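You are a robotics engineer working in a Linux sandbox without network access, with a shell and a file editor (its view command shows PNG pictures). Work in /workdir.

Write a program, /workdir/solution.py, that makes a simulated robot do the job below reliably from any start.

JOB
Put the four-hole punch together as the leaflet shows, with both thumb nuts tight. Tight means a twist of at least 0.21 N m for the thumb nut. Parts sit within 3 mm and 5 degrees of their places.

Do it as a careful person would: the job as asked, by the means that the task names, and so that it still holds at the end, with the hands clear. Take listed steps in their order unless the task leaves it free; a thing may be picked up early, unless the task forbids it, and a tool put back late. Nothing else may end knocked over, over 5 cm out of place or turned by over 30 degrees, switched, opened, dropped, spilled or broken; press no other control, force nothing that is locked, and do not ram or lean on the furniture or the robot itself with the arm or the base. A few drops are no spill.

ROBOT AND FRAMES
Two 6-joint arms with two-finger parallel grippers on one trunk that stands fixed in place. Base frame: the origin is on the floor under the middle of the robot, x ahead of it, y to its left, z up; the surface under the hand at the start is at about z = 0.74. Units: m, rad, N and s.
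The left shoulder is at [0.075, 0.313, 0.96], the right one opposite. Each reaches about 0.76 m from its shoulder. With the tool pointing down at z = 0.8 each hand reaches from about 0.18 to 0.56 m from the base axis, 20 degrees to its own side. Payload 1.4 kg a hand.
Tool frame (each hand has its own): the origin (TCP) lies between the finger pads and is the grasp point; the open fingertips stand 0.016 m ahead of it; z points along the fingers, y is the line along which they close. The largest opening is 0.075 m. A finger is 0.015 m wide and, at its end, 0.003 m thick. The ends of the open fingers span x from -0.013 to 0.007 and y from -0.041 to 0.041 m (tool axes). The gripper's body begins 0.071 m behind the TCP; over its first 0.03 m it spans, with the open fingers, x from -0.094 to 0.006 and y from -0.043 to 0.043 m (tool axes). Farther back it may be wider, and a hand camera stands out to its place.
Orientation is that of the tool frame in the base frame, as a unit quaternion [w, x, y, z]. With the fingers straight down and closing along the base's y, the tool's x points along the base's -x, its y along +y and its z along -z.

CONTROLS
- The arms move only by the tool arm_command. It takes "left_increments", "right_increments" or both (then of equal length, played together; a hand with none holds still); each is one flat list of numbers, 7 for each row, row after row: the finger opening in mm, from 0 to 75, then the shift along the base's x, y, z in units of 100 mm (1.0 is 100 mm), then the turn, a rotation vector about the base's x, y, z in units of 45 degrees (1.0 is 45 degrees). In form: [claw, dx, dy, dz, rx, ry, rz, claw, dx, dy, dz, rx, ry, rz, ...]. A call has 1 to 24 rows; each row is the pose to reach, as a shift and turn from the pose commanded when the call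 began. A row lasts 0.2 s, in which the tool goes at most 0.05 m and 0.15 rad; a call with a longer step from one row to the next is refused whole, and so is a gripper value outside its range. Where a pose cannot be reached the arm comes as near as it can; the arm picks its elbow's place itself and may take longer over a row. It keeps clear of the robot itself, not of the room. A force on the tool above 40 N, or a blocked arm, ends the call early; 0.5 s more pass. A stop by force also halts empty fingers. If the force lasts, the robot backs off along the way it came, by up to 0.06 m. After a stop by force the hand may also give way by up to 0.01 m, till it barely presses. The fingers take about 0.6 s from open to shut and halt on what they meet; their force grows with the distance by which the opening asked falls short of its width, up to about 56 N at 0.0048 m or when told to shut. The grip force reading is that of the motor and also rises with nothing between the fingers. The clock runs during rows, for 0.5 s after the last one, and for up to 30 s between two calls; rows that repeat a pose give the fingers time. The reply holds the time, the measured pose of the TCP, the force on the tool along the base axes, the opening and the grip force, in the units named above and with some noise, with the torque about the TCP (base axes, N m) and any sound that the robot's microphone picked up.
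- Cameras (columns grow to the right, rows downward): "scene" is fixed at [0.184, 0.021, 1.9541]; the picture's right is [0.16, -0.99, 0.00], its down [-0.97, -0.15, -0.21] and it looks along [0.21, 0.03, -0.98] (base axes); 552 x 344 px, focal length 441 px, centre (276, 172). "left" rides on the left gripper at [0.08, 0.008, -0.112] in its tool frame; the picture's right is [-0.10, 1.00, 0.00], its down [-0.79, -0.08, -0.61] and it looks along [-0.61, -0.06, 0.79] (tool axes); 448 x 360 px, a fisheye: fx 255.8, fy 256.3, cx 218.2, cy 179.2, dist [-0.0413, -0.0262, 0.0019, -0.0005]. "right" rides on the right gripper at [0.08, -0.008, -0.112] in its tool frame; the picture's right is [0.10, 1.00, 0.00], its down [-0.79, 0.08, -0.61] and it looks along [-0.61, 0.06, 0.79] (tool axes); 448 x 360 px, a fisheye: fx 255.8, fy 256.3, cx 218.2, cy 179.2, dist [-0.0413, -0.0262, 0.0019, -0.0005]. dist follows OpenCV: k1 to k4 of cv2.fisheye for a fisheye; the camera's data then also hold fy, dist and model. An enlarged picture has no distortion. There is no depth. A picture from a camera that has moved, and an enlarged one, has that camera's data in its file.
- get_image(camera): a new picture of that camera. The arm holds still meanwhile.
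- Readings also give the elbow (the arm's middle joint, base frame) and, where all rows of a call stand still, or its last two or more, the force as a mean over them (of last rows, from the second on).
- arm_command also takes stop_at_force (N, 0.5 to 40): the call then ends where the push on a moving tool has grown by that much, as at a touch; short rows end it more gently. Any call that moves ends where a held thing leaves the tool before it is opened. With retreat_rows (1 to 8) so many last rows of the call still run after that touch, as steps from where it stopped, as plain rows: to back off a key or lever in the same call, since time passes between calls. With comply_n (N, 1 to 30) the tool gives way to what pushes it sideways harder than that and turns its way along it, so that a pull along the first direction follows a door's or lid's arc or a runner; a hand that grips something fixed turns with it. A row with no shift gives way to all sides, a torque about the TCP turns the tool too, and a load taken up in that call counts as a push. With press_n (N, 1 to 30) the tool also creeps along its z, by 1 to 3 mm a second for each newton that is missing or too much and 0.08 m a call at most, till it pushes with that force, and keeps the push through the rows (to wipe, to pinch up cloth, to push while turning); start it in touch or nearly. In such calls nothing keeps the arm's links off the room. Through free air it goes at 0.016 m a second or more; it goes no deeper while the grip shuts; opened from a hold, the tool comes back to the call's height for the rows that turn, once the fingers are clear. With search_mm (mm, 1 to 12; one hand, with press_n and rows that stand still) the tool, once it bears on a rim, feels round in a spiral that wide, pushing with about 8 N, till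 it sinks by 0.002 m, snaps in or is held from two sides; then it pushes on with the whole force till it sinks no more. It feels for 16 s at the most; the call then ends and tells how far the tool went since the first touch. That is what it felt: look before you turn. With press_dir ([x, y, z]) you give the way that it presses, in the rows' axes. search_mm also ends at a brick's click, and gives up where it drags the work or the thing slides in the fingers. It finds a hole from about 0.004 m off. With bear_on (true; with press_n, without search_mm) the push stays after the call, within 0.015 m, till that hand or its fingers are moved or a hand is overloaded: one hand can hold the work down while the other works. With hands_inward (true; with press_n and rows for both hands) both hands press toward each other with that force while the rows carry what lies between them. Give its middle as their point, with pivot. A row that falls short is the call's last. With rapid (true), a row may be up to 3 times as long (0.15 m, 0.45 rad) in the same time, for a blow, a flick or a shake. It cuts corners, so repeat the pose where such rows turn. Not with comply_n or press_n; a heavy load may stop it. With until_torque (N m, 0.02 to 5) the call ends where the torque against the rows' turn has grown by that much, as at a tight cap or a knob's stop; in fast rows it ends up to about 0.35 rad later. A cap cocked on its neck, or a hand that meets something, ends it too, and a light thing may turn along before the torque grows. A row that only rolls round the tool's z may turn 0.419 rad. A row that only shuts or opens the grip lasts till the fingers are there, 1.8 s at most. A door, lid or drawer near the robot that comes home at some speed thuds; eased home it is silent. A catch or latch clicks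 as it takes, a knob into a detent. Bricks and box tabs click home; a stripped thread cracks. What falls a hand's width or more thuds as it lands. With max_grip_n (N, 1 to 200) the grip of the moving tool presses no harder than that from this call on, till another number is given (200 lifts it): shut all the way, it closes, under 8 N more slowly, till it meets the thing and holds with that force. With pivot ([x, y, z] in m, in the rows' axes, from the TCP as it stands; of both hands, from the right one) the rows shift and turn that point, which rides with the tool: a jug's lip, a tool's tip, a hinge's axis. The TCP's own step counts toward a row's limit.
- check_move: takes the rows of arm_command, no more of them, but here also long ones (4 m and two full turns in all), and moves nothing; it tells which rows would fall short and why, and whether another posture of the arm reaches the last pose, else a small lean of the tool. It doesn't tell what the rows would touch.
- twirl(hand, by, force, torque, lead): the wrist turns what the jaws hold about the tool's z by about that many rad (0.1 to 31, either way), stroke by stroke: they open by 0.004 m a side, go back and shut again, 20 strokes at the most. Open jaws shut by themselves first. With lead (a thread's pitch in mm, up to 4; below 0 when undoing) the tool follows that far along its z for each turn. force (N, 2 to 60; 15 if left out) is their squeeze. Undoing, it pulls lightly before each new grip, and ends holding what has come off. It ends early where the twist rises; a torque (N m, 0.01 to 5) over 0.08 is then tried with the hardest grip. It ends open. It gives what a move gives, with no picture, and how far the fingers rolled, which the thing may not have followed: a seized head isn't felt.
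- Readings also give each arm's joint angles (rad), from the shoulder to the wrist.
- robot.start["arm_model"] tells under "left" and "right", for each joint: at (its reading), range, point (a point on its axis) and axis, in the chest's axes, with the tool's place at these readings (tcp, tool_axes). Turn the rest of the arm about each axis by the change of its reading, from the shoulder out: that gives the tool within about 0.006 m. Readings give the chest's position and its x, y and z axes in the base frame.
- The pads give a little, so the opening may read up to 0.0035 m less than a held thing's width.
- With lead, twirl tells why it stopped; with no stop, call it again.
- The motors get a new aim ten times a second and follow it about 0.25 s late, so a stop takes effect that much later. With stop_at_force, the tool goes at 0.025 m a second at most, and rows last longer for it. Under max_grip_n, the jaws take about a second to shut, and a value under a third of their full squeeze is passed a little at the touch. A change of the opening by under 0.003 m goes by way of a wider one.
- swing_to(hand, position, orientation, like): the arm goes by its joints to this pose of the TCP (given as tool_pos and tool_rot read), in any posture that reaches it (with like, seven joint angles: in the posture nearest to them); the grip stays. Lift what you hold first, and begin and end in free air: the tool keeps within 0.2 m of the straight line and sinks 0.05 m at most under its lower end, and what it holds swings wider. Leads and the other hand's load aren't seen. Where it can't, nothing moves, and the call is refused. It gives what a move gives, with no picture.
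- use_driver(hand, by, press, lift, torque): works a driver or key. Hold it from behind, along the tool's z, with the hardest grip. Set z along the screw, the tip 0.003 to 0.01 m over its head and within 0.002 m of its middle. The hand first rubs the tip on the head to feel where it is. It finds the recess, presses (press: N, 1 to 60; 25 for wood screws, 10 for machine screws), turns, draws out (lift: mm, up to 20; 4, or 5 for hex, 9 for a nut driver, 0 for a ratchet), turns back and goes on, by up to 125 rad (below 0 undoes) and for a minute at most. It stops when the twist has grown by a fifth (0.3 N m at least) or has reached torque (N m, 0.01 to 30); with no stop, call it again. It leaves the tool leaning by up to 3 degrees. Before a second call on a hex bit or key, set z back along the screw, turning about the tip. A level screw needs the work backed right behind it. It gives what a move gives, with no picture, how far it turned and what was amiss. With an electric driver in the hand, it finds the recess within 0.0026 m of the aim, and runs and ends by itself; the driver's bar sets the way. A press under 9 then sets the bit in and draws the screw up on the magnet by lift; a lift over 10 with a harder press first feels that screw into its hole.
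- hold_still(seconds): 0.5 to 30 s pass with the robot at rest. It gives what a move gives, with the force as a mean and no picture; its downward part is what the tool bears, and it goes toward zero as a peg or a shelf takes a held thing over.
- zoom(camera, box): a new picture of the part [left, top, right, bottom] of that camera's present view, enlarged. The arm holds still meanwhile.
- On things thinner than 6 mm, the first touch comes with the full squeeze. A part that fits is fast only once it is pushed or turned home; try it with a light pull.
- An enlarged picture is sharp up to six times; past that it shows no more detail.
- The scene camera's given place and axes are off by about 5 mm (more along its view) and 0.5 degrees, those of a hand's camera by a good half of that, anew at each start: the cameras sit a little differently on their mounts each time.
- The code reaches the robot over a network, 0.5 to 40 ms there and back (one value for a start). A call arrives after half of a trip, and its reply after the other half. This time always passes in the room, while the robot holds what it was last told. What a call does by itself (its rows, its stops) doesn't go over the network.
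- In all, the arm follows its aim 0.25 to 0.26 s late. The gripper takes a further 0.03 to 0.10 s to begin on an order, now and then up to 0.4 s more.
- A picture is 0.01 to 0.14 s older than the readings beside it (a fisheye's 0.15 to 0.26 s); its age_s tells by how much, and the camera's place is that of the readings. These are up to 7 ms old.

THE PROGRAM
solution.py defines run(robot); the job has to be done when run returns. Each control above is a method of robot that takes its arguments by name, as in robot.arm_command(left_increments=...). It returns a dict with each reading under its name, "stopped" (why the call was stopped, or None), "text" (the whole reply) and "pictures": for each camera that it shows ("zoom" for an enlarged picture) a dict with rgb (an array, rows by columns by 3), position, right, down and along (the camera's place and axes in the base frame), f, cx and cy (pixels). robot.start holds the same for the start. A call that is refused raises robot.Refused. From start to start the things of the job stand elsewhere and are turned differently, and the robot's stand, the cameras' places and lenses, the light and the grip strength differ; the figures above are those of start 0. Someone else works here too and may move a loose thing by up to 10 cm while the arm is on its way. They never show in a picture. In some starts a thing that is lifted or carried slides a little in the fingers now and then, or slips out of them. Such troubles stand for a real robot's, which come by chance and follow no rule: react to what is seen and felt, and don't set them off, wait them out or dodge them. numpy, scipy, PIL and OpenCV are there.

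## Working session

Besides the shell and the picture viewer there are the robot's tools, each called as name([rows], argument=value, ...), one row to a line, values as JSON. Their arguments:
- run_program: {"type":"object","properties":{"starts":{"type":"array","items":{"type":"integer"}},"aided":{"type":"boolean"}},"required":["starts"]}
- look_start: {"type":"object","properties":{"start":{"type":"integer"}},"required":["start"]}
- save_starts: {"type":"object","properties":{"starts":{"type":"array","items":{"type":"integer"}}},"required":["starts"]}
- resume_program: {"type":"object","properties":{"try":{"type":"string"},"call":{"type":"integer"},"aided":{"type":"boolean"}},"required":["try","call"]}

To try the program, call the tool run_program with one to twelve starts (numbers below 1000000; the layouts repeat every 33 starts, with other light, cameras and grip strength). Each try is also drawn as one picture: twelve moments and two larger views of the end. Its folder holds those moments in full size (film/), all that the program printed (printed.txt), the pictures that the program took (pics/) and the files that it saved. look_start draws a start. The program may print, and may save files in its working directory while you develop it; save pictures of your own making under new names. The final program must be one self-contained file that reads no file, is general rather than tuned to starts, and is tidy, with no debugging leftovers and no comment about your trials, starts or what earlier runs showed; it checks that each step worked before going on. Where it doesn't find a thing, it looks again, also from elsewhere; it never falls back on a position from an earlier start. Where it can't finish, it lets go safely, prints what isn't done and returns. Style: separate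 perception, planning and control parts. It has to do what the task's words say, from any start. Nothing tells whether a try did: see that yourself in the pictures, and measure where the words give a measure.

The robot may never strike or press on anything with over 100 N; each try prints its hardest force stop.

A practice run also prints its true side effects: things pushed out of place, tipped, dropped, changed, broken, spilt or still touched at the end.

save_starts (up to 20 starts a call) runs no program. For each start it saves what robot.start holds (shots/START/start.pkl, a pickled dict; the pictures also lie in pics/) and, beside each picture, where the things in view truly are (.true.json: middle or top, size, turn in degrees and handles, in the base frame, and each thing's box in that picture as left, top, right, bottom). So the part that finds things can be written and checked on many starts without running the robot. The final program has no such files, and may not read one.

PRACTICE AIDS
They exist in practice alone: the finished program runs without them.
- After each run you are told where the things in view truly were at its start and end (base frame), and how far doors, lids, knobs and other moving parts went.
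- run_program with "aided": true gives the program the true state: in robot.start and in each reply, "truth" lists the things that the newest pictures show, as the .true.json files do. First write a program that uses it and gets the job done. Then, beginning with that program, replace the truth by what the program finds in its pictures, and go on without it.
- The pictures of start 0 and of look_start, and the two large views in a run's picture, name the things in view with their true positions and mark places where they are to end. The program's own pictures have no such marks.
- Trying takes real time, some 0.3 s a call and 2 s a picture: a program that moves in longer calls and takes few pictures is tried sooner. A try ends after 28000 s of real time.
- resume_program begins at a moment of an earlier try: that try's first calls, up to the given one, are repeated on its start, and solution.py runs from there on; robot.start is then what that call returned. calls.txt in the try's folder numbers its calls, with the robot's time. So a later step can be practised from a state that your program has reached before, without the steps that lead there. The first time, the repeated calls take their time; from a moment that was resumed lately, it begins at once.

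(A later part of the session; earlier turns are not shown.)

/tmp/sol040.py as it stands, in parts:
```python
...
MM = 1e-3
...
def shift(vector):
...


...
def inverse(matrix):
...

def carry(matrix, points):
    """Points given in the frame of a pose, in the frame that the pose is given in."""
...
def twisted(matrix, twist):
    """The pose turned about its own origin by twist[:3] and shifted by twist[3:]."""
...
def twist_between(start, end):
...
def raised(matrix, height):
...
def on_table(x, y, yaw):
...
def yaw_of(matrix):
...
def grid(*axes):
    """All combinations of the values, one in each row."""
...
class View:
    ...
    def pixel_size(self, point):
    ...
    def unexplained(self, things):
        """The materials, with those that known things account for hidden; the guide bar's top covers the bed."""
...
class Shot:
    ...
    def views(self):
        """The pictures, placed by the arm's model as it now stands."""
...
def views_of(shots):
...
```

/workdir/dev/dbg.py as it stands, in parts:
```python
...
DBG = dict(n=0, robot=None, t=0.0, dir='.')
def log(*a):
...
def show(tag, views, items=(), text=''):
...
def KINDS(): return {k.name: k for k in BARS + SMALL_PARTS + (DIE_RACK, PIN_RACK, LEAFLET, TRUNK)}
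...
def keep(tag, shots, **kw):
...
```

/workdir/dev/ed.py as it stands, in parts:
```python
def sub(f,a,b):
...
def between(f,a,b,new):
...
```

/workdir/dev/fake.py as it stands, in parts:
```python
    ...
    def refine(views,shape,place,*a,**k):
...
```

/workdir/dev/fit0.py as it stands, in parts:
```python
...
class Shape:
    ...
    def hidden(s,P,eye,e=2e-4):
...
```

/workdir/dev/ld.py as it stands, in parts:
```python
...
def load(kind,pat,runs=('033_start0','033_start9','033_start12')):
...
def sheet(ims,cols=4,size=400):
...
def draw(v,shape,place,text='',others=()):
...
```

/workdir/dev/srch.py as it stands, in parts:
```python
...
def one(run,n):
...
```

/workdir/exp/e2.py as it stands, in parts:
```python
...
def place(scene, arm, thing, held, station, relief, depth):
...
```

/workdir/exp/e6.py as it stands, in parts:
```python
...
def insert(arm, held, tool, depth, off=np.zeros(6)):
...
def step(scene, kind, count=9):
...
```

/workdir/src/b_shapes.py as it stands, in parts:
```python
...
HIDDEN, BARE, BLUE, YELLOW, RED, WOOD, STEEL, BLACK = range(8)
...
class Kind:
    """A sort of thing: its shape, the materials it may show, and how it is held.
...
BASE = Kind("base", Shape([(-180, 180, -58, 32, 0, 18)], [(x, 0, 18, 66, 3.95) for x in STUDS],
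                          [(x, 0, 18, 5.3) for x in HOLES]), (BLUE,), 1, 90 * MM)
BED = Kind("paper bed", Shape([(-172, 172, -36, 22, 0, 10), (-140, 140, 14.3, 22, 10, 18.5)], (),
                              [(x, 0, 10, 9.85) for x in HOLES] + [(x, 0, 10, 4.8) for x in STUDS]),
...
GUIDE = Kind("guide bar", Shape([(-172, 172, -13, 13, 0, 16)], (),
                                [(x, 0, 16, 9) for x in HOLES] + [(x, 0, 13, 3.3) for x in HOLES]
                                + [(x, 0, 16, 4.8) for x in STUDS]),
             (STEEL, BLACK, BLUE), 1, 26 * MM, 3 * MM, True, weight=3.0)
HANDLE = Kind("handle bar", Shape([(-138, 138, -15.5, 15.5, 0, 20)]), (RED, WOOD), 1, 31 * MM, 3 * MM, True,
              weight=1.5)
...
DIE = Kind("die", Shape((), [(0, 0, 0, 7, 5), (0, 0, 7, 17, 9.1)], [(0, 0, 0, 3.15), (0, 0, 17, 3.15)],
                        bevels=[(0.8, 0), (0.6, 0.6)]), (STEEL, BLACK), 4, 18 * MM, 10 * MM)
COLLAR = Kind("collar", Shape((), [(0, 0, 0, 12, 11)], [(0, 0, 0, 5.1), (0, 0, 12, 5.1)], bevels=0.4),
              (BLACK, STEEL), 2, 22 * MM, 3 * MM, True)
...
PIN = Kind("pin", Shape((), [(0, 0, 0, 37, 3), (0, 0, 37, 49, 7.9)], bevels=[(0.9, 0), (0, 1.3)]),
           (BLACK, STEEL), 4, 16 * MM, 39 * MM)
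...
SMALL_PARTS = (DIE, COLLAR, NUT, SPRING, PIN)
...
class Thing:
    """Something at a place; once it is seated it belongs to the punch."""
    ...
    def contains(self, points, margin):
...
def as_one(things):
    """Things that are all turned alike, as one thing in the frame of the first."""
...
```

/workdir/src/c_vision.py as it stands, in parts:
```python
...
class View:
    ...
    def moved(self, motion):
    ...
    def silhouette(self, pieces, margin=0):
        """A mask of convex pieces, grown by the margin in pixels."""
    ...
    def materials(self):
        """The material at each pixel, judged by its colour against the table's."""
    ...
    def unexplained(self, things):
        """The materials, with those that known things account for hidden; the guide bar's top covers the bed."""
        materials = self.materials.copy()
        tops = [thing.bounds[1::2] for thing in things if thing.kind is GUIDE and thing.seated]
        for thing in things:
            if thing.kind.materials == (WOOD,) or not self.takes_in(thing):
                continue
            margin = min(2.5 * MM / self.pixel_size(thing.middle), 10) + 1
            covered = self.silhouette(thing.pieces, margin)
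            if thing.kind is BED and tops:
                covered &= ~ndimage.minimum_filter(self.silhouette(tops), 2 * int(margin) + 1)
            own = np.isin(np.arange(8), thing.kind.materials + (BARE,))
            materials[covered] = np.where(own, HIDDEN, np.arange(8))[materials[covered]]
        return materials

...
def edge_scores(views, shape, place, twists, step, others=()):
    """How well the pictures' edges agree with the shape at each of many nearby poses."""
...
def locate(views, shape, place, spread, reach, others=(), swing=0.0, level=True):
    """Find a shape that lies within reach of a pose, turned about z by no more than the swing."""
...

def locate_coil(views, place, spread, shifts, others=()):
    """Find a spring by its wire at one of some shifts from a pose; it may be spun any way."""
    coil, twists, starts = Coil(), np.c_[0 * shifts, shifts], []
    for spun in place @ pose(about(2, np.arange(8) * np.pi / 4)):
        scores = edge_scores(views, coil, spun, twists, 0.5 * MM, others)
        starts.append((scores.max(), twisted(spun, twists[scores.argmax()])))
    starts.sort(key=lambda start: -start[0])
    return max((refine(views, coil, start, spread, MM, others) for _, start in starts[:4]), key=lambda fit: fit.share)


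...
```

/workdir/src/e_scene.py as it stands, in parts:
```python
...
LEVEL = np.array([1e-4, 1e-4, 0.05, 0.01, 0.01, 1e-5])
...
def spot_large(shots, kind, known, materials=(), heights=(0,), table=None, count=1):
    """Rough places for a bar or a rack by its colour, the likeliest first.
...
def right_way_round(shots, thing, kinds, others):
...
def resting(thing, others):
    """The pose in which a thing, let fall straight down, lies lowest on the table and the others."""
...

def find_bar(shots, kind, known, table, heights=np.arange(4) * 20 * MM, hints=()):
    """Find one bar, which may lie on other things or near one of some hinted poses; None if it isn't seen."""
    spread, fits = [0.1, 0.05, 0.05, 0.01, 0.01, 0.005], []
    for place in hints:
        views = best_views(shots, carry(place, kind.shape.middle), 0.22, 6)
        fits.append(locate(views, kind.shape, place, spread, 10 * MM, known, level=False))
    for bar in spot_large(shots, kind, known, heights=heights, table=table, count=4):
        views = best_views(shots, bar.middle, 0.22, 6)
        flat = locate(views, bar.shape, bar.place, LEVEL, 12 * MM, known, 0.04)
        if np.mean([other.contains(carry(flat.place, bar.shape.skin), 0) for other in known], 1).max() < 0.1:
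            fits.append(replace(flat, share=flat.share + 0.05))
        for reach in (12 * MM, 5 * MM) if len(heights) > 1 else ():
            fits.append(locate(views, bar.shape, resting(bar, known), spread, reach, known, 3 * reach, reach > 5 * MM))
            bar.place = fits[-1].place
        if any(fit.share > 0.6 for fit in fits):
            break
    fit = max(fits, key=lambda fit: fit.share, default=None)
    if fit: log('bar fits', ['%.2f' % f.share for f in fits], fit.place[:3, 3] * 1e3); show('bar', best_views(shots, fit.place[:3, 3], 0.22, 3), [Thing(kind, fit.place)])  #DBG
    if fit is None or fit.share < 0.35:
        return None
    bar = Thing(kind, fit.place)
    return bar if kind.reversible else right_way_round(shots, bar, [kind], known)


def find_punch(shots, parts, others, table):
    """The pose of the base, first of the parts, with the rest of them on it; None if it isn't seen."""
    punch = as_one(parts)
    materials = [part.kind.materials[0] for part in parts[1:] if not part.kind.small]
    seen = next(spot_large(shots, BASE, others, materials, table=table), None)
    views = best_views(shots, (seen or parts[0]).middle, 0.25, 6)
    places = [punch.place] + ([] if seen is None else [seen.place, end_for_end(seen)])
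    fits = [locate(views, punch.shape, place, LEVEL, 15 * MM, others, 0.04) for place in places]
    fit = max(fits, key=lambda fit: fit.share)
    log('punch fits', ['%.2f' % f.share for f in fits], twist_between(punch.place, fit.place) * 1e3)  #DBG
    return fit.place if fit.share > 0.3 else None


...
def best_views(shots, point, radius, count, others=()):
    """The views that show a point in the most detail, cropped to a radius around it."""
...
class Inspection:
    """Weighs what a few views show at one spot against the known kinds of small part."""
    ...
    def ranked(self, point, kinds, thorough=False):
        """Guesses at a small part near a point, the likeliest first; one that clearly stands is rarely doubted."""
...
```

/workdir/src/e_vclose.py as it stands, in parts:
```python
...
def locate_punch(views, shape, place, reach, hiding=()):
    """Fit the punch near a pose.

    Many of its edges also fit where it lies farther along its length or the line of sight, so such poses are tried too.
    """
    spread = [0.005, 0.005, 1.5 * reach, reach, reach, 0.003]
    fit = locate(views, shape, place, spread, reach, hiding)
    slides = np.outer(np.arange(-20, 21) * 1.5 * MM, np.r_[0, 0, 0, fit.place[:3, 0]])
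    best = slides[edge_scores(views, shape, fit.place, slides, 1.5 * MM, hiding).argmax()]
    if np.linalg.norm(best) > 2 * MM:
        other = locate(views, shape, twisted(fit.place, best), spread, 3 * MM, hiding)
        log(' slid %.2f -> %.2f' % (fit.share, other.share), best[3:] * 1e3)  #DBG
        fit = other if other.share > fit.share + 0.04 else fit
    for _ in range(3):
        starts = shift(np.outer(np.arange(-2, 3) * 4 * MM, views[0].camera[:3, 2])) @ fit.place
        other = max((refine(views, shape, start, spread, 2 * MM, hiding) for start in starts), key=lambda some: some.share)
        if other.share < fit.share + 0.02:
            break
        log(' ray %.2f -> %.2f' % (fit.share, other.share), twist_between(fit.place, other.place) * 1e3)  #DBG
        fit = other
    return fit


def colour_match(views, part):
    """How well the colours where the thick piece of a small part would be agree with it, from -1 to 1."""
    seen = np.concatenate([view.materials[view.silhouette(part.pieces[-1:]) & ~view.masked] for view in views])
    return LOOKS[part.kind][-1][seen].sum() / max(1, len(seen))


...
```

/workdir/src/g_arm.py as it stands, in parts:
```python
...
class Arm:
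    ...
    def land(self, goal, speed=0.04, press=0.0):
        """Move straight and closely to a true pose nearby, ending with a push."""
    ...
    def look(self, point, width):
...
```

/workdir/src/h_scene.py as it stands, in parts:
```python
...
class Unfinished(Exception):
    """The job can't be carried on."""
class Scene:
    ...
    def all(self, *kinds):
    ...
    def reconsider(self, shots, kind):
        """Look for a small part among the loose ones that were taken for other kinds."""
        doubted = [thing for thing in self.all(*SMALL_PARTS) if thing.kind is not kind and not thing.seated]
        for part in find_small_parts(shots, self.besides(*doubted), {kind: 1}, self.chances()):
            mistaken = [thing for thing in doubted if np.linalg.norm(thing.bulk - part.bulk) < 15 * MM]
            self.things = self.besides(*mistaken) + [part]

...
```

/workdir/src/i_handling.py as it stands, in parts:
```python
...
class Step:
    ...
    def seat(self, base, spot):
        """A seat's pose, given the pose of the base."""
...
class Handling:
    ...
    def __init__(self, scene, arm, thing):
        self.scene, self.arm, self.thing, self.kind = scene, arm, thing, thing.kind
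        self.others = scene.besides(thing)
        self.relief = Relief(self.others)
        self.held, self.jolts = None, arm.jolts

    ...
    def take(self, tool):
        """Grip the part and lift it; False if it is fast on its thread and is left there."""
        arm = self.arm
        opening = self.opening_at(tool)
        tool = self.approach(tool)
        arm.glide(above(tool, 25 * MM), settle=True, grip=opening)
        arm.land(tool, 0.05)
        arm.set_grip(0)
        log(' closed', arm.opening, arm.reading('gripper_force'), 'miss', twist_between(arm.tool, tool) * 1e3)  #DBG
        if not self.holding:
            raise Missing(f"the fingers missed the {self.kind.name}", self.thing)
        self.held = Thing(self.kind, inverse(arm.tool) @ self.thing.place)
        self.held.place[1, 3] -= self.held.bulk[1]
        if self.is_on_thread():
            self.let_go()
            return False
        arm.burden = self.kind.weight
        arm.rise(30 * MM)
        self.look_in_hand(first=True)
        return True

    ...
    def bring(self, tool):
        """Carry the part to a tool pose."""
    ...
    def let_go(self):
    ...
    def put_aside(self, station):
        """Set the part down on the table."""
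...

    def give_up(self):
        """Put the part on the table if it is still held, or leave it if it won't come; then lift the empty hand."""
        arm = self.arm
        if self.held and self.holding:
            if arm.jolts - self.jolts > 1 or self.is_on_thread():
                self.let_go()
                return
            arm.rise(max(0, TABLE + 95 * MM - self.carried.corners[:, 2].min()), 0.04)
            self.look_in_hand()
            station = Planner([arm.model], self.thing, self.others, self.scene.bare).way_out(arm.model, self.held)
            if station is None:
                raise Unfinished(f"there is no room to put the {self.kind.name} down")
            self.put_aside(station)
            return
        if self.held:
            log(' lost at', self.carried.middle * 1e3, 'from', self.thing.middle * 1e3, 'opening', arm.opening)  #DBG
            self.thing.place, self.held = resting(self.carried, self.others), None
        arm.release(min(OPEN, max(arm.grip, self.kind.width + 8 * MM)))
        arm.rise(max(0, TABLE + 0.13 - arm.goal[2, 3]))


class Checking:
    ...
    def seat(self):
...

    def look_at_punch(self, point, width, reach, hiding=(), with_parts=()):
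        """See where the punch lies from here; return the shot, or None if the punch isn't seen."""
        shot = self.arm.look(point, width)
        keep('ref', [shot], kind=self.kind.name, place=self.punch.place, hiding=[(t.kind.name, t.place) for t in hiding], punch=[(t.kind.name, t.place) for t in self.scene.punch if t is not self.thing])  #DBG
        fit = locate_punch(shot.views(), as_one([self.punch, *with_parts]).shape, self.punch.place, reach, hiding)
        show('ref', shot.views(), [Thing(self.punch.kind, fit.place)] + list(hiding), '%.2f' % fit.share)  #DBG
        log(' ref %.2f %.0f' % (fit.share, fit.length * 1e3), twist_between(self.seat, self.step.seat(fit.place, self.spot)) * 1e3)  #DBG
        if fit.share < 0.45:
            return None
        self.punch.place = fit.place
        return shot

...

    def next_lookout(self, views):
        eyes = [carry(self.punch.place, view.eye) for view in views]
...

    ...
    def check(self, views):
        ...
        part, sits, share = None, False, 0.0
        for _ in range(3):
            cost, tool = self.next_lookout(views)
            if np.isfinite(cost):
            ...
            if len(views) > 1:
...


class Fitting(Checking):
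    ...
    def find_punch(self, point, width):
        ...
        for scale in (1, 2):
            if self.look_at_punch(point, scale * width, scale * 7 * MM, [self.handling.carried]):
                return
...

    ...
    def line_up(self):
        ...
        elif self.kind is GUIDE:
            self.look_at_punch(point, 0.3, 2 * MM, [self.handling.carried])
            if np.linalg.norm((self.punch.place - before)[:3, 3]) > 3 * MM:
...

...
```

```bash
cd /workdir && cat > /tmp/w/a.py <<'E'
import sys; sys.path.insert(0,'/workdir/dev')
from srch import *
PAL=np.array([[0,0,0],[200,190,150],[0,0,255],[255,220,0],[255,0,0],[160,90,40],[255,255,255],[70,70,70]],np.uint8)
print(HIDDEN,BARE,BLUE,YELLOW,RED,WOOD,STEEL,BLACK)
ims=[]
D,scene=one('043_start52',33)
for p in ([.442,.148,.763],[.441,.355,.75]):
    vs=best_views(D['shots'],np.array(p),.055,4,scene.things)
    ims+=[v.rgb for v in vs]+[PAL[v.unexplained(scene.things)] for v in vs]
for n in (35,39):
    D=load(None,'around%04d'%n,['043_start52'])[0]
    vs=views_of(D['shots']); 
    ims+=[v.rgb for v in vs]+[PAL[v.unexplained(scene.things)] for v in vs]
sheet(ims,8,220)
E
OMP_NUM_THREADS=1 python3 /tmp/w/a.py; ls runs/043_start52/dbg | grep search
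```

```text
0 1 2 3 4 5 6 7
search0032.pkl
search0033.pkl
search0044.pkl
search0051.pkl
search0089.pkl
search0093.pkl
```

View /tmp/w/s.png

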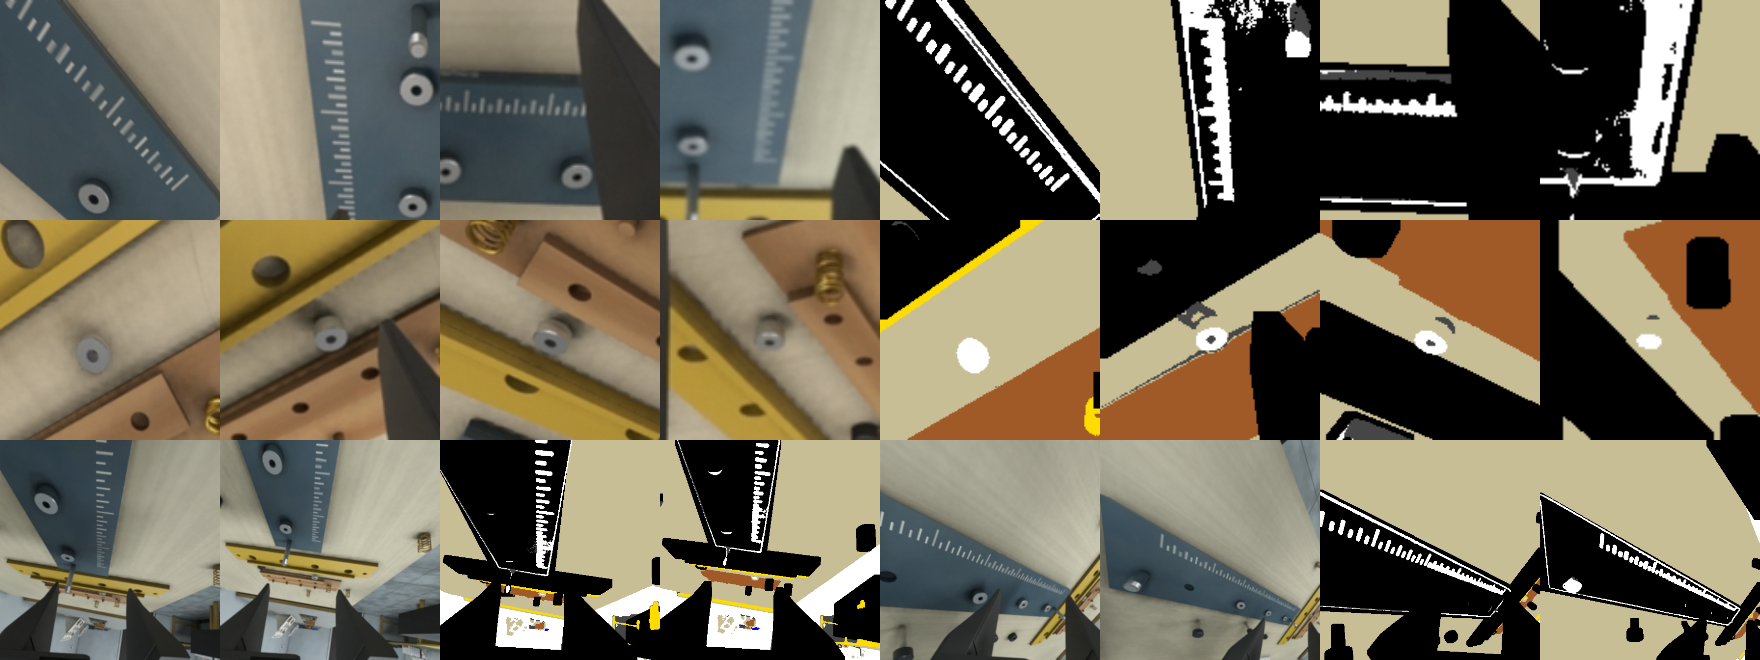

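```bash
cd /workdir && cat > /tmp/w/a.py <<'E'
import sys; sys.path.insert(0,'/workdir/dev')
from srch import *
np.set_printoptions(precision=1)
ims=[]
for n in (33,51):
  D,scene=one('043_start52',n)
  p=np.array([.442,.355,.757])
  vs=best_views(D['shots'],p,.055,6,scene.things)
  for v in vs:
    ins=Inspection([v],scene.things); g=ins.ranked(p,[DIE])
    print(v.eye*1e3,'px %.2f'%(v.pixel_size(p)*1e3),[(round(x.evidence),round(x.colour,2),round(x.edges,2),x.thing.middle*1e3) for x in g[:1]], 'faint %.4f'%v.faint)
    ims.append(draw(v,DIE.shape,on_table(.4411,.3547,0)))
sheet(ims,6,300)
E
OMP_NUM_THREADS=1 python3 /tmp/w/a.py
```

```text
[ 362.7  323.2 1036.1] px 0.71 [(-15, np.float64(0.46), np.float64(0.12), array([447.5, 356.3, 753.4]))] faint 0.0181
[353.3 148.3 990.8] px 0.91 [(138, np.float64(0.48), np.float64(0.3), array([441.9, 355.1, 748.5]))] faint 0.0312
[404.5 604.9 981.9] px 0.85 [(117, np.float64(0.44), np.float64(0.28), array([442.2, 352.8, 748.6]))] faint 0.0273
[118.4 525.  990. ] px 1.23 [(43, np.float64(0.31), np.float64(0.23), array([440.3, 354.9, 748.6]))] faint 0.0362
[ 217.2   69.9 1086.2] px 1.13 [(120, np.float64(0.43), np.float64(0.26), array([439.7, 353.4, 748.5]))] faint 0.0333
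[ 209.7  -70.9 1093. ] px 1.19 [(97, np.float64(0.41), np.float64(0.21), array([443.9, 360.6, 748.4]))] faint 0.0475
[ 393.5  346.7 1033.9] px 0.59 [(526, np.float64(0.76), np.float64(0.61), array([443.6, 354.8, 748.1]))] faint 0.0119
[403.5 163.2 992.1] px 0.87 [(204, np.float64(0.56), np.float64(0.36), array([441.3, 355.1, 748.5]))] faint 0.0337
[350.1 600.1 981.7] px 0.73 [(165, np.float64(0.37), np.float64(0.34), array([442. , 352.5, 748.6]))] faint 0.0253
[ 148.3  427.  1038.3] px 1.03 [(128, np.float64(0.42), np.float64(0.29), array([438. , 353.2, 748.5]))] faint 0.0286
```

View /tmp/w/s.png

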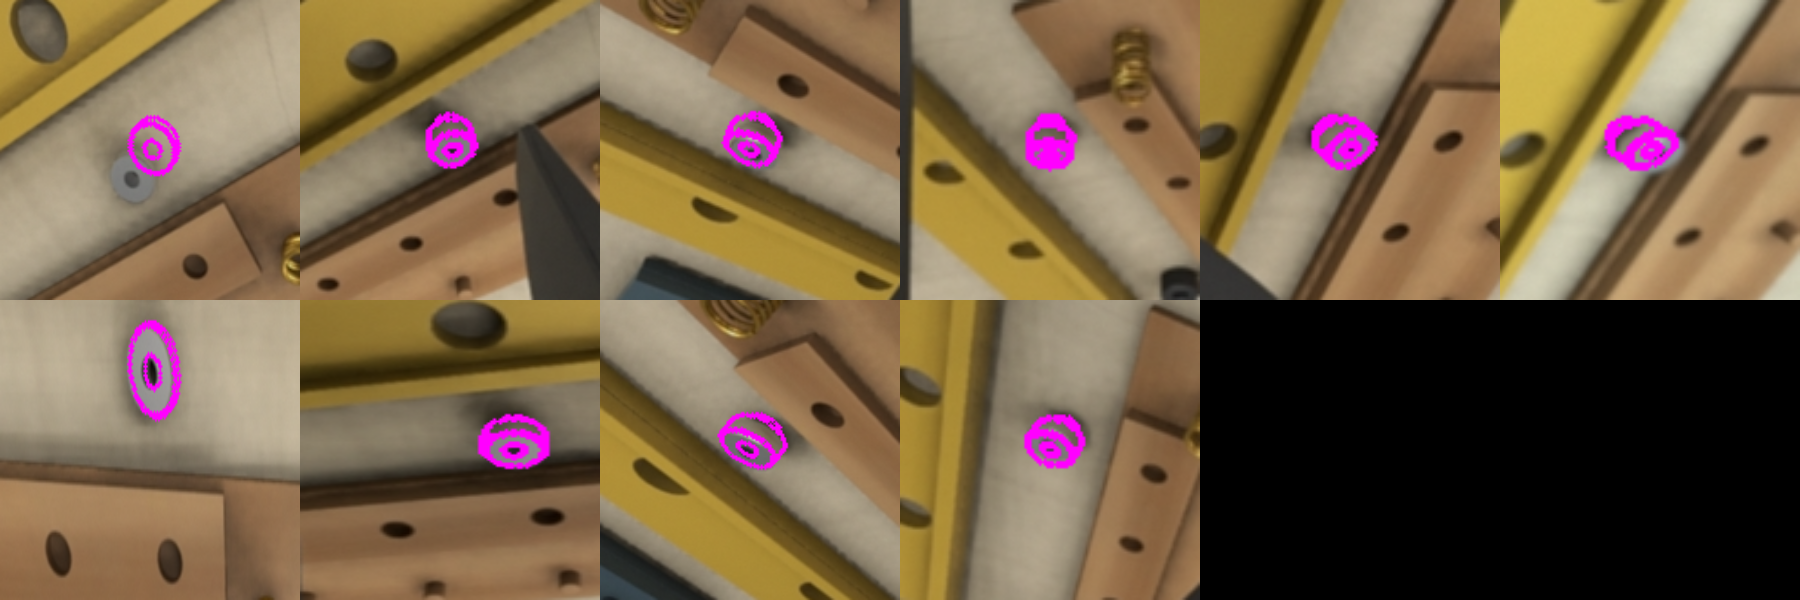

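```bash
cd /workdir && cat > /tmp/w/a.py <<'E'
import sys; sys.path.insert(0,'/workdir/dev')
from srch import *
np.set_printoptions(precision=1)
sol.log=lambda *a:None
K=KINDS()
for run in sorted(glob.glob('runs/043_start*')):
  for kind in ('paper bed','guide bar','handle bar'):
    for D in load(kind,'ref',[run[5:]]):
        if not D['hiding']: continue
        part=Thing(K[kind],D['hiding'][0][1])
        rel_=inverse(D['place'])@part.place
        if np.abs(rel_[:2,3]).max()>1e-4: continue
        punch=as_one([Thing(K[k],p) for k,p in D['punch']]); punch.place=D['place']
        vs=D['shots'][0].views()
        f=locate_punch(vs,punch.shape,punch.place,7*MM,[part])
        whole=as_one([punch,part])
        w=locate_punch(vs,whole.shape,whole.place,7*MM)
        g=refine(vs,punch.shape,w.place,[0.005,0.005,0.005,.002,.002,.002],2*MM,[Thing(part.kind,w.place@rel_)])
        print(run[-2:],kind[:5],D['n'],'only %.2f %4.0f'%(f.share,f.length*1e3),(f.place-punch.place)[:3,3]*1e3,'| whole %.2f %4.0f'%(w.share,w.length*1e3),(w.place-punch.place)[:3,3]*1e3,'| then %.2f'%g.share,(g.place-punch.place)[:3,3]*1e3)
E
OMP_NUM_THREADS=1 python3 /tmp/w/a.py
```

```text
32 paper 41 only 0.99  648 [-0.6 -1.   0.2] | whole 0.90 2279 [-0.5  0.7 -0.2] | then 0.99 [-0.7  0.3 -0.1]
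32 paper 42 only 0.86  983 [ 2.1 -0.9 -0.9] | whole 0.90 3221 [ 1.7 -0.8 -1. ] | then 0.84 [ 2.  -1.  -0.9]
32 guide 67 only 0.97 1044 [-1.3  1.1 -0.6] | whole 0.79 2366 [-1.5  1.5 -0.7] | then 0.76 [-1.3  1.3 -0.6]
32 guide 68 only 0.89 2002 [ 0.5 -1.4  0. ] | whole 0.88 3332 [ 0.9 -0.6 -0.2] | then 0.92 [ 0.9 -1.3  0.6]
32 handl 161 only 0.99  829 [-1.3 -0.1 -0.5] | whole 0.86 1644 [-1.1  0.2  0.5] | then 0.98 [-1.1 -0.2  0.5]
32 handl 162 only 0.83 3455 [ 0.9  0.1 -0. ] | whole 0.85 4438 [1.1 0.2 0.1] | then 0.85 [1.4 0.2 0.2]
33 paper 42 only 0.97  658 [-0.7 -3.4  0.5] | whole 0.93 2195 [-0.5 -1.2  0.7] | then 0.98 [-0.7 -1.8  0.8]
33 paper 43 only 0.80  954 [ 12.8 -13.8 -11.5] | whole 0.88 3112 [ 2.  -1.  -1.5] | then 0.72 [ 2.1 -0.7 -1.3]
33 guide 74 only 0.98 1091 [-1.5 -1.9 -0.1] | whole 0.94 1874 [-1.5  0.3 -0.3] | then 0.93 [-1.5 -0.2 -0.2]
33 guide 75 only 0.91 2027 [ 0.9 -2.7 -0. ] | whole 0.93 3366 [ 0.8 -2.  -0.2] | then 0.92 [ 1.  -2.4  0.1]
33 handl 170 only 0.99  500 [-0.7  0.4  0.2] | whole 0.97  991 [-0.6  1.5  0.8] | then 1.00 [-0.7  1.4  0.1]
33 handl 171 only 0.84 3447 [ 2.  -2.3 -0.7] | whole 0.85 4438 [ 2.1 -2.3 -0.6] | then 0.86 [ 2.3 -2.2 -0.6]
34 paper 43 only 1.00  564 [-0.  -0.4 -1.1] | whole 0.88 2132 [-0.2 -0.2 -0.7] | then 0.99 [-0.2 -0.4 -0.7]
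34 paper 44 only 0.87  978 [ 0.2 -0.  -1.8] | whole 0.69 3436 [ 0.8 -0.5 -1.4] | then 0.88 [ 0.3 -0.1 -1.8]
34 guide 73 only 0.77 1258 [-0.2 -1.8  1.5] | whole 0.85 1852 [-1.8 -0.8  0.9] | then 0.86 [-2.1 -1.3  2.2]
34 guide 74 only 0.70 2512 [ 20.7  10.6 -13. ] | whole 0.75 3814 [ 1.2  0.2 -3.3] | then 0.71 [ 1.8  0.5 -3.6]
34 handl 170 only 1.00  959 [ 4.9 -3.1 -2.5] | whole 0.90 1829 [ 3.7 -2.3 -2. ] | then 1.00 [ 4.6 -3.  -2.5]
34 handl 171 only 0.63 3955 [-2.4  2.5 -0.4] | whole 0.64 4956 [-3.   1.6  0.4] | then 0.62 [-2.4  2.3 -0.3]
41 paper 46 only 1.00  444 [-0.   2.8  0.5] | whole 0.98 1801 [ 0.6 -0.9 -0.1] | then 1.00 [ 0.6 -0.9  0.6]
41 paper 47 only 0.82  924 [ 1.1 -0.2 -2.1] | whole 0.80 3625 [ 1.1 -0.3 -2.2] | then 0.82 [ 1.  -0.2 -2.3]
41 guide 76 only 0.98 1007 [-0.8 -1.3  1.1] | whole 0.96 1664 [-0.9 -0.6  0.7] | then 0.98 [-0.9 -1.   1.1]
41 guide 77 only 0.71 2214 [14.6  3.8 -7.3] | whole 0.82 3955 [ 1.5 -2.  -3.2] | then 0.74 [ 1.2 -3.  -2.3]
43 paper 44 only 0.98  552 [ 2.9  0.  -2.9] | whole 0.92 2054 [ 3.   0.1 -3.4] | then 0.98 [ 2.8  0.1 -2.9]
43 paper 45 only 0.79  925 [ 3.  -3.5 -2.8] | whole 0.88 3126 [ 1.5 -1.3 -1.8] | then 0.74 [ 1.6 -0.7 -1.5]
43 guide 70 only 0.99 1005 [-1.4  2.7 -0.3] | whole 0.87 2297 [-1.6  2.9 -0.7] | then 0.83 [-1.5  2.6 -0.2]
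43 guide 71 only 0.86 1854 [ 1.2 -2.5  1. ] | whole 0.89 3256 [ 1.8 -1.6  0.7] | then 0.87 [ 1.7 -2.4  1.3]
43 handl 154 only 0.99 1161 [ 0.6 -1.9  0.1] | whole 0.92 1712 [ 1.1 -1.8  1.4] | then 0.98 [ 0.8 -1.   0.5]
43 handl 155 only 0.83 3152 [0.7 1.  0.2] | whole 0.85 4122 [0.8 1.  0.5] | then 0.85 [1.1 1.  0.4]
44 paper 45 only 0.91  882 [ 0.2 -2.   1.4] | whole 0.82 2139 [ 0.3 -2.3  1.5] | then 0.88 [ 0.1 -2.3  1.2]
44 paper 46 only 0.94  967 [ 1.1  0.4 -2.4] | whole 0.92 3209 [ 1.1  0.1 -3. ] | then 0.94 [ 1.4  0.3 -2.6]
44 guide 70 only 0.88 1025 [ 0.1  0.7 -0. ] | whole 0.90 2016 [-0.   2.1 -0.4] | then 0.87 [-0.   1.2 -0.3]
44 guide 71 only 0.83 2112 [ 1.7 -0.8 -3.3] | whole 0.87 3369 [ 1.8 -0.2 -3.2] | then 0.88 [ 2.  -0.9 -2.8]
44 handl 175 only 0.99  927 [-0.5 -3.2 -0.7] | whole 0.97 1480 [-0.5 -1.2  0.9] | then 0.99 [-0.8 -1.2 -1.1]
44 handl 176 only 0.78 3620 [ 1.8  0.1 -2.7] | whole 0.81 4526 [ 0.6  0.5 -1.9] | then 0.79 [ 1.7  0.2 -2.6]
46 paper 75 only 0.97  677 [0.3 0.4 1.6] | whole 0.85 1904 [0.5 0.3 1.5] | then 1.00 [0.2 0.3 1.3]
46 paper 76 only 0.90  965 [ 3.2  3.4 -5.2] | whole 0.94 3158 [ 0.5 -0.4 -2.2] | then 0.94 [ 0.8 -0.6 -2. ]
46 guide 104 only 0.99  961 [-0.6  0.7  0.1] | whole 0.75 2248 [-1.4 -0.5 -1.2] | then 0.77 [-0.6 -0.1  0.2]
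46 guide 105 only 0.87 2020 [ 0.4 -2.2 -1.6] | whole 0.87 3281 [ 1.8 -1.7 -2.6] | then 0.92 [ 1.3 -2.3 -1.1]
46 handl 227 only 0.85  670 [  3.2  -5.3 -18.2] | whole 0.81 1054 [  3.   -0.8 -16.8] | then 0.82 [  3.2  -0.9 -18.4]
46 handl 228 only 0.53 3513 [-5.   4.3 -7.7] | whole 0.31 4227 [11.4 23.8  0.8] | then 0.42 [ 8.5 22.7  5.1]
46 handl 230 only 0.84 3474 [ 5.6  1.4 -7.8] | whole 0.82 4321 [ 4.4  1.5 -6.8] | then 0.87 [ 5.3  1.5 -7.7]
49 paper 57 only 1.00  455 [ 2.8  0.1 -0.5] | whole 0.97 1936 [ 0.5  0.4 -0.1] | then 1.00 [ 0.5  0.4 -0.3]
49 paper 58 only 0.86 1351 [ 0.9 -0.4  0.7] | whole 0.74 3555 [ 1.1 -0.1  0.5] | then 0.86 [ 0.8 -0.1  0.6]
49 guide 83 only 1.00 1499 [-2.8  0.   0.2] | whole 0.99 2203 [ 1.5 -0.4 -0.7] | then 0.99 [ 1.4 -0.6 -0. ]
49 guide 84 only 0.73 2578 [ 0.2  0.5 -0.2] | whole 0.74 3949 [ 1.1  1.2 -1.1] | then 0.74 [0.2 0.8 0. ]
49 handl 170 only 0.99 1042 [0.1 0.8 1.2] | whole 0.95 1721 [1.4 0.5 1.2] | then 0.99 [0.8 0.6 1.1]
49 handl 171 only 0.72 4157 [-0.1  0.7  0.4] | whole 0.74 5149 [-0.2  0.   0.8] | then 0.73 [-0.   0.7  0.5]
52 paper 70 only 0.96  725 [ 0.9 -2.6 -0.1] | whole 0.91 2246 [ 0.9 -1.2  0.2] | then 0.96 [ 1.  -1.4  0.4]
52 paper 71 only 0.85  956 [ 6.1 -5.4 -5.9] | whole 0.86 3132 [ 0.9  1.  -1.6] | then 0.74 [ 1.2  1.3 -1.3]
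55 paper 44 only 0.96  538 [10.5  4.9 -4.9] | whole 0.85 2094 [-0.3  0.4  3.2] | then 0.90 [-0.6  0.5  3.1]
55 paper 45 only 0.79  926 [ 14.6 -10.8  -2.9] | whole 0.80 3444 [-8.6 -6.3  6.8] | then 0.79 [-7.4 -5.4  6.7]
55 paper 47 only 0.67  812 [ 2.3  0.3 -7. ] | whole 0.49 3376 [-0.4 -0.  -6.7] | then 0.70 [ 1.6 -2.4 -8.8]
55 guide 73 only 0.98 1036 [-2.8 -0.8  2.4] | whole 0.95 1774 [-1.   1.2  0.8] | then 0.93 [-1.7  0.7  1.1]
55 guide 74 only 0.81 2681 [ 0.4 -1.2 -2.2] | whole 0.77 3998 [ 0.6 -1.  -2.4] | then 0.81 [ 0.4 -1.1 -2.3]
55 handl 167 only 0.94  798 [-3.1 -2.   2. ] | whole 0.84 1357 [-4.1 -2.7  2.9] | then 0.95 [-3.3 -2.1  2.1]
55 handl 168 only 0.69 4643 [ 4.2  0.3 -2.9] | whole 0.72 5242 [ 4.   0.7 -2.5] | then 0.69 [ 4.2  0.2 -2.9]
57 paper 43 only 0.96  748 [-1.6 -4.4  0.3] | whole 0.88 2206 [-1.5 -2.   0.7] | then 0.96 [-1.6 -2.6  0.6]
57 paper 44 only 0.85  965 [ 16.  -14.5 -12.3] | whole 0.84 3137 [2.1 0.6 0. ] | then 0.68 [2.4 1.  0. ]
57 paper 46 only 0.78  952 [ 0.3 -2.1  0.3] | whole 0.88 3083 [-12.6   0.8  12.4] | then 0.85 [-12.8   1.1  13.4]
57 paper 50 only 0.78 1258 [2.5 2.4 1.5] | whole 0.85 3101 [1.9 2.3 0.8] | then 0.77 [2.  2.4 1.2]
57 paper 51 only 0.85 1126 [ 0.2 -2.3  1.1] | whole 0.88 3117 [ 1.3 -2.9 -1.3] | then 0.85 [ 0.8 -2.8 -0.3]
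57 guide 81 only 0.91 1082 [-1.1  1.5  0.2] | whole 0.91 2346 [-1.3  1.3 -0.1] | then 0.91 [-1.1  0.9  0.2]
57 guide 82 only 0.87 2018 [ 1.9 -1.9 -1.6] | whole 0.86 3309 [ 1.9 -1.2 -2. ] | then 0.87 [ 1.9 -2.  -1.4]
57 handl 170 only 0.97 1137 [ 0.7 -0.3  0.5] | whole 0.83 1670 [ 0.9 -0.3  0.7] | then 0.91 [ 1.  -1.   1.1]
57 handl 171 only 0.76 3454 [ 1.4 -1.5 -2. ] | whole 0.81 4380 [ 1.7 -1.3 -1.9] | then 0.81 [ 2.1 -1.5 -1.9]
61 paper 48 only 0.96  533 [0.2 1.4 0.4] | whole 0.89 2008 [ 0.1 -0.7  0.5] | then 0.95 [ 0.2 -0.7  0.5]
61 paper 49 only 0.91  929 [ 3.2  0.5 -0.7] | whole 0.91 3151 [ 3.3  0.3 -1.3] | then 0.90 [ 3.5  0.4 -0.9]
61 guide 73 only 0.80  880 [-0.7 -1.4 -1.5] | whole 0.88 1522 [-0.8 -2.4 -1.8] | then 0.78 [-0.6 -2.6 -1.3]
61 guide 74 only 0.87 1889 [ 2.6 -0.4 -0.3] | whole 0.85 3311 [ 3.3 -1.6 -1.6] | then 0.86 [ 3.3 -0.8 -0.9]
61 handl 160 only 0.98 1022 [-1.   1.8  0.7] | whole 0.95 1721 [-0.9 -1.2  1.5] | then 0.98 [-1.  -0.7  1.4]
61 handl 161 only 0.78 3303 [ 3.1 -1.7 -1.4] | whole 0.80 4328 [ 1.7 -2.  -0.1] | then 0.79 [ 3.  -1.8 -1.3]
```

```bash
cd /workdir && cat > /tmp/w/e.py <<'E'
import sys; sys.path.insert(0,'/workdir/dev')
from ed import *
sub('c_vision.py','''def locate_coil(''','''def slid_along(views, shape, fit, spread, span, others=(), level=True):
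    """The best of a fit and of others within a span along a long shape, whose long edges fit anywhere there."""
    slides = np.outer(np.arange(-span, span + MM, 1.5 * MM), np.r_[0, 0, 0, fit.place[:3, 0]])
    best = slides[edge_scores(views, shape, fit.place, slides, 1.5 * MM, others).argmax()]
    if np.linalg.norm(best) < 2 * MM:
        return fit
    other = locate(views, shape, twisted(fit.place, best), spread, 3 * MM, others, level=level)
    log(' slid %.2f -> %.2f' % (fit.share, other.share), best[3:] * 1e3)  #DBG
    return other if other.share > fit.share + 0.04 else fit


def locate_coil(''')
between('e_vclose.py','''    fit = locate(views, shape, place, spread, reach, hiding)
''','''    for _ in range(3):
        starts = shift(''','''    fit = slid_along(views, shape, locate(views, shape, place, spread, reach, hiding), spread, 30 * MM, hiding)
''')
sub('e_vclose.py','''def colour_match(''','''def locate_with(views, punch, part, reach):
    """Fit the punch behind a part.

    A view may show little of it but its long edges, so a seated part helps to place it; a bar only if it sits right.
    """
    if part.seated:
        whole = locate_punch(views, as_one([punch, part]).shape, punch.place, reach)
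        if part.kind.small:
            return whole
        bar = Thing(part.kind, whole.place @ inverse(punch.place) @ part.place)
        fit = refine(views, punch.shape, whole.place, [0.005] * 3 + [0.002] * 3, 2 * MM, [bar])
        log(' whole %.2f %.2f' % (whole.share, fit.share))  #DBG
        if whole.share > 0.7 and fit.share > 0.62:
            return fit
    return locate_punch(views, punch.shape, punch.place, reach, [part])


def colour_match(''')
between('i_handling.py','''    def look_at_punch(self''','''    def next_lookout(''','''    def look_at_punch(self, point, width, reach, part):
        """See where the punch lies from here, behind a part; return the shot, or None if the punch isn't seen."""
        shot = self.arm.look(point, width)
        keep('ref', [shot], kind=self.kind.name, place=self.punch.place, hiding=[(part.kind.name, part.place)], seated=part.seated, punch=[(t.kind.name, t.place) for t in self.scene.punch if t is not self.thing])  #DBG
        fit = locate_with(shot.views(), self.punch, part, reach)
        show('ref', shot.views(), [Thing(self.punch.kind, fit.place), part], '%.2f' % fit.share)  #DBG
        log(' ref %.2f %.0f' % (fit.share, fit.length * 1e3), twist_between(self.seat, self.step.seat(fit.place, self.spot)) * 1e3)  #DBG
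        if fit.share < 0.45:
            return None
        self.punch.place = fit.place
        return shot

    def view_from_here(self):
        """The views of the seat, with their cameras placed in the punch's frame."""
        part = Thing(self.kind, self.seat, seated=True)
        shot = self.look_at_punch(part.middle, 0.14 if self.kind.small else 0.4, 7 * MM, part)
        return [view.moved(inverse(self.punch.place)) for view in shot.views()] if shot else []

''')
sub('i_handling.py','scale * 7 * MM, [self.handling.carried])','scale * 7 * MM, self.handling.carried)')
sub('i_handling.py','2 * MM, [self.handling.carried])','2 * MM, self.handling.carried)')
# loose bars
between('e_scene.py','''def find_bar(''','''def find_punch(''','''def find_bar(shots, kind, known, table, heights=np.arange(4) * 20 * MM, hints=()):
    """Find one bar, which may lie on other things or near one of some hinted poses; None if it isn't seen."""
    shape, spread, fits = kind.shape, [0.1, 0.05, 0.05, 0.01, 0.01, 0.005], []

    def consider(fit, bonus=0.0):
        core = carry(fit.place, shape.middle + (shape.skin - shape.middle) * [1, 0.6, 0.4])
        if np.any([other.contains(core, 0) for other in known], 0).mean() < 0.15:
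            fits.append(replace(fit, share=fit.share + bonus))

    for place in hints:
        views = best_views(shots, carry(place, shape.middle), 0.22, 6)
        consider(locate(views, shape, place, spread, 10 * MM, known, level=False))
    for bar in spot_large(shots, kind, known, heights=heights, table=table, count=4):
        views = best_views(shots, bar.middle, 0.26, 6)
        flat = locate(views, shape, bar.place, LEVEL, 12 * MM, known, 0.04)
        flat = slid_along(views, shape, flat, LEVEL, 70 * MM, known)
        consider(flat, 0.05)
        if flat.share > 0.5:
            bar.place = flat.place
        for reach in (12 * MM, 5 * MM) if len(heights) > 1 else ():
            fit = locate(views, shape, resting(bar, known), spread, reach, known, 3 * reach, reach > 5 * MM)
            fit = slid_along(views, shape, fit, spread, 6 * reach, known)
            consider(fit)
            bar.place = fit.place
        if any(fit.share > 0.65 for fit in fits):
            break
    fit = max(fits, key=lambda fit: fit.share, default=None)
    if fit: log('bar fits', ['%.2f' % f.share for f in fits], fit.place[:3, 3] * 1e3); show('bar', best_views(shots, fit.place[:3, 3], 0.22, 3), [Thing(kind, fit.place)])  #DBG
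    if fit is None or fit.share < 0.35:
        return None
    bar = Thing(kind, fit.place)
    return bar if kind.reversible else right_way_round(shots, bar, [kind], known)


''')
# ruler
sub('b_shapes.py','''BED = Kind("paper bed"''','''RULER = grid([-155, 155], [-54, -40], [18]) * MM
BED = Kind("paper bed"''')
sub('c_vision.py','''        """The materials, with those that known things account for hidden; the guide bar's top covers the bed."""''','''        """The materials, with those that known things account for hidden.

        The guide bar's top covers the bed, and the marks of the base's ruler look like steel.
        """''')
sub('c_vision.py','''            own = np.isin(np.arange(8)''','''            if thing.kind is BASE:
                materials[self.silhouette([carry(thing.place, RULER)], margin) & (materials == STEEL)] = HIDDEN
            own = np.isin(np.arange(8)''')
sub('h_scene.py','''        """Look for a small part among the loose ones that were taken for other kinds."""
        doubted = [thing for thing in self.all(*SMALL_PARTS) if''','''        """Look for a small part among the loose dark or steely ones, which may be mistaken for each other."""
        doubted = [thing for thing in self.all(DIE, COLLAR, PIN) if''')
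sub('i_handling.py','''            if station is None:
                raise Unfinished(f"there is no room to put the {self.kind.name} down")
            self.put_aside(station)
            return''','''            if station:
                self.put_aside(station)
            else:
                self.put_back()
            return''')
sub('i_handling.py','''    def give_up(self):''','''    def put_back(self):
        """Set the part down where it was taken up."""
        self.bring(raised(self.source, 25 * MM))
        self.arm.land(self.source, 0.02)
        self.let_go()

    def give_up(self):''')
sub('i_handling.py','self.held, self.jolts = None, arm.jolts','self.held, self.source, self.jolts = None, None, arm.jolts')
sub('i_handling.py','''        self.held = Thing(self.kind, inverse(arm.tool) @ self.thing.place)
''','''        self.held, self.source = Thing(self.kind, inverse(arm.tool) @ self.thing.place), arm.tool
''')
E
python3 /tmp/w/e.py && python3 build.py && grep -n "look_at_punch" src/*.py | cut -c1-170
cat > /tmp/w/a.py <<'E'
import sys; sys.path.insert(0,'/workdir/dev')
from srch import *
np.set_printoptions(precision=1)
sol.log=lambda *a:print('    ',*a)
PAL=np.array([[0,0,0],[200,190,150],[0,0,255],[255,220,0],[255,0,0],[160,90,40],[255,255,255],[70,70,70]],np.uint8)
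ims=[]
D,scene=one('043_start52',33)
for p in ([.442,.178,.763],[.442,-.09,.763]):
    vs=best_views(D['shots'],np.array(p),.07,4,scene.things)
    ims+=[v.rgb for v in vs]+[PAL[v.unexplained(scene.things)] for v in vs]
sheet(ims,8,220)
for run in sorted(glob.glob('runs/043_start*')):
  for f in sorted(glob.glob(run+'/dbg/search*')):
    D=pickle.load(open(f,'rb')); names=[t[0] for t in D['things']]
    for k in (BED,GUIDE,HANDLE):
        if k.name not in names:
            D,scene=one(run[5:],int(f[-8:-4]))
            b=find_bar(D['shots'],k,scene.things,scene.bare)
            print(f,k.name,b and (b.middle*1e3,np.degrees(b.tilt),np.degrees(yaw_of(b.place))))
E
OMP_NUM_THREADS=1 python3 /tmp/w/a.py; grep -H "found guide\|found paper\|found handle" runs/043_*/log.txt
```

```text
3480 lines
src/i_handling.py:233:    def look_at_punch(self, point, width, reach, part):
src/i_handling.py:248:        shot = self.look_at_punch(part.middle, 0.14 if self.kind.small else 0.4, 7 * MM, part)
src/i_handling.py:326:            if self.look_at_punch(point, scale * width, scale * 7 * MM, self.handling.carried):
src/i_handling.py:381:            self.look_at_punch(point, 0.3, 2 * MM, self.handling.carried)
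     spot guide bar 0.67 [ 310. -332.] 0
      slid 0.14 -> 0.17 [ 8.6  0.  -2.7]
      slid 0.19 -> 0.20 [ 2.9 -0.1 -0.9]
     bar fits ['0.67', '0.14', '0.19'] [ 305.7 -329.6  740. ]
runs/043_start34/dbg/search0061.pkl guide bar (array([ 305.7, -329.6,  748. ]), np.float64(0.0011254313890813527), np.float64(-0.9447113528344873))
     spot paper bed 0.57 [304.  40.] 0
      slid 0.15 -> 0.15 [ 60.9   1.5 -21.2]
      slid 0.15 -> 0.16 [ 28.1   2.2 -10.2]
     spot paper bed 0.47 [520. 412.] 0
      slid 0.23 -> 0.23 [ 6.5 -0.  -0. ]
      slid 0.31 -> 0.40 [ 4.5  0.  -0. ]
     spot paper bed 0.43 [502. 358.] 0
      slid 0.00 -> 0.00 [50.  -1.4 -0. ]
      slid 0.00 -> 0.00 [51.  -1.8 -0. ]
      slid 0.00 -> 0.00 [ 3.  -0.2 -0. ]
     spot paper bed 0.39 [310. -20.] 0
      slid 0.21 -> 0.20 [24.5  0.1 -0. ]
      slid 0.15 -> 0.15 [ 59.9   3.3 -19.3]
     bar fits ['0.53', '0.15', '0.15', '0.28', '0.31', '0.40', '0.05', '0.00', '0.00', '0.26', '0.15', '0.14'] [304.7  40.5 740. ]
     reading ['paper bed', 'paper bed'] [ 220.  -103.5]
runs/043_start49/dbg/search0042.pkl paper bed (array([304.8,  33.5, 749.3]), np.float64(0.0003377308835313868), np.float64(1.172034326594447))
     spot guide bar 0.67 [ 412. -206.] 3
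     spot guide bar 0.51 [298. 274.] -90
      slid 0.02 -> 0.03 [ 1.5 50.5  0. ]
      slid 0.15 -> 0.16 [ 0.4 -6.   0.4]
      slid 0.14 -> 0.15 [ 0.5 -6.   0.5]
     spot guide bar 0.44 [ 436. -626.] 0
      slid 0.08 -> 0.07 [21.5 -0.1  0. ]
      slid 0.26 -> 0.26 [ 9. -0.  0.]
      slid 0.20 -> 0.20 [15.  -0.1 -0. ]
     spot guide bar 0.42 [ 784. -632.] 0
      slid 0.20 -> 0.19 [-16.   0.   0.]
      slid 0.19 -> 0.19 [-3.  0.  0.]
     bar fits ['0.50', '0.46', '0.46', '0.07', '0.15', '0.14', '0.13', '0.26', '0.20', '0.25', '0.19', '0.19'] [ 410.  -209.6  740. ]
runs/043_start52/dbg/search0089.pkl guide bar (array([ 410. , -209.6,  748. ]), np.float64(0.000568739505716102), np.float64(1.876300442078645))
     spot guide bar 0.64 [ 424. -194.] 3
      slid 0.56 -> 0.66 [-19.   -0.9  -0. ]
     bar fits ['0.71', '0.68', '0.81'] [ 405.6 -202.2  749.4]
runs/043_start52/dbg/search0093.pkl guide bar (array([ 405.6, -201.8,  757.4]), np.float64(2.8246436087679228), np.float64(2.684328215434946))
     spot paper bed 0.63 [484. -44.] -87
      slid 0.18 -> 0.42 [-0. -2. -0.]
     spot paper bed 0.51 [544. 508.] 0
      slid 0.01 -> 0.01 [-37.   -0.9  -0. ]
      slid 0.01 -> 0.02 [-37.5  -1.   -0.4]
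      slid 0.03 -> 0.04 [21.   0.2 -0. ]
     spot paper bed 0.52 [532. 574.] 0
      slid 0.30 -> 0.32 [-17.5   0.5   0. ]
      slid 0.31 -> 0.32 [-12.    0.1   0.1]
      slid 0.31 -> 0.32 [-13.5   0.4   0. ]
     spot paper bed 0.53 [526. 628.] -3
      slid 0.22 -> 0.23 [-16.    0.6  -0. ]
      slid 0.62 -> 0.61 [-13.5   0.8  -0.1]
      slid 0.35 -> 0.36 [-15.    1.1  -0.2]
     bar fits ['0.30', '0.44', '0.06', '0.01', '0.03', '0.35', '0.31', '0.31', '0.27', '0.62', '0.35'] [523.8 629.  744.7]
     reading ['paper bed', 'paper bed'] [65.6 66.7]
runs/043_start57/dbg/search0048.pkl paper bed (array([523.5, 625. , 755.6]), np.float64(17.203602911847845), np.float64(176.71076496975016))
runs/043_start34/log.txt:  520   32  370 found guide bar [ 305.7 -329.6  748. ] tilt 0 no truth
runs/043_start49/log.txt:  400   43  322 found paper bed [304.9  33.5 749.3] tilt 0 no truth
runs/043_start52/log.txt:  967  144  701 found guide bar [440.9  53.6 760. ] tilt 27 no truth
runs/043_start52/log.txt: 1056  147  773 found guide bar [ 424.1 -200.8  757.5] tilt 3 no truth
runs/043_start57/log.txt:  395   53  309 found paper bed [487.7 -45.4 752.4] tilt 2 no truth
```

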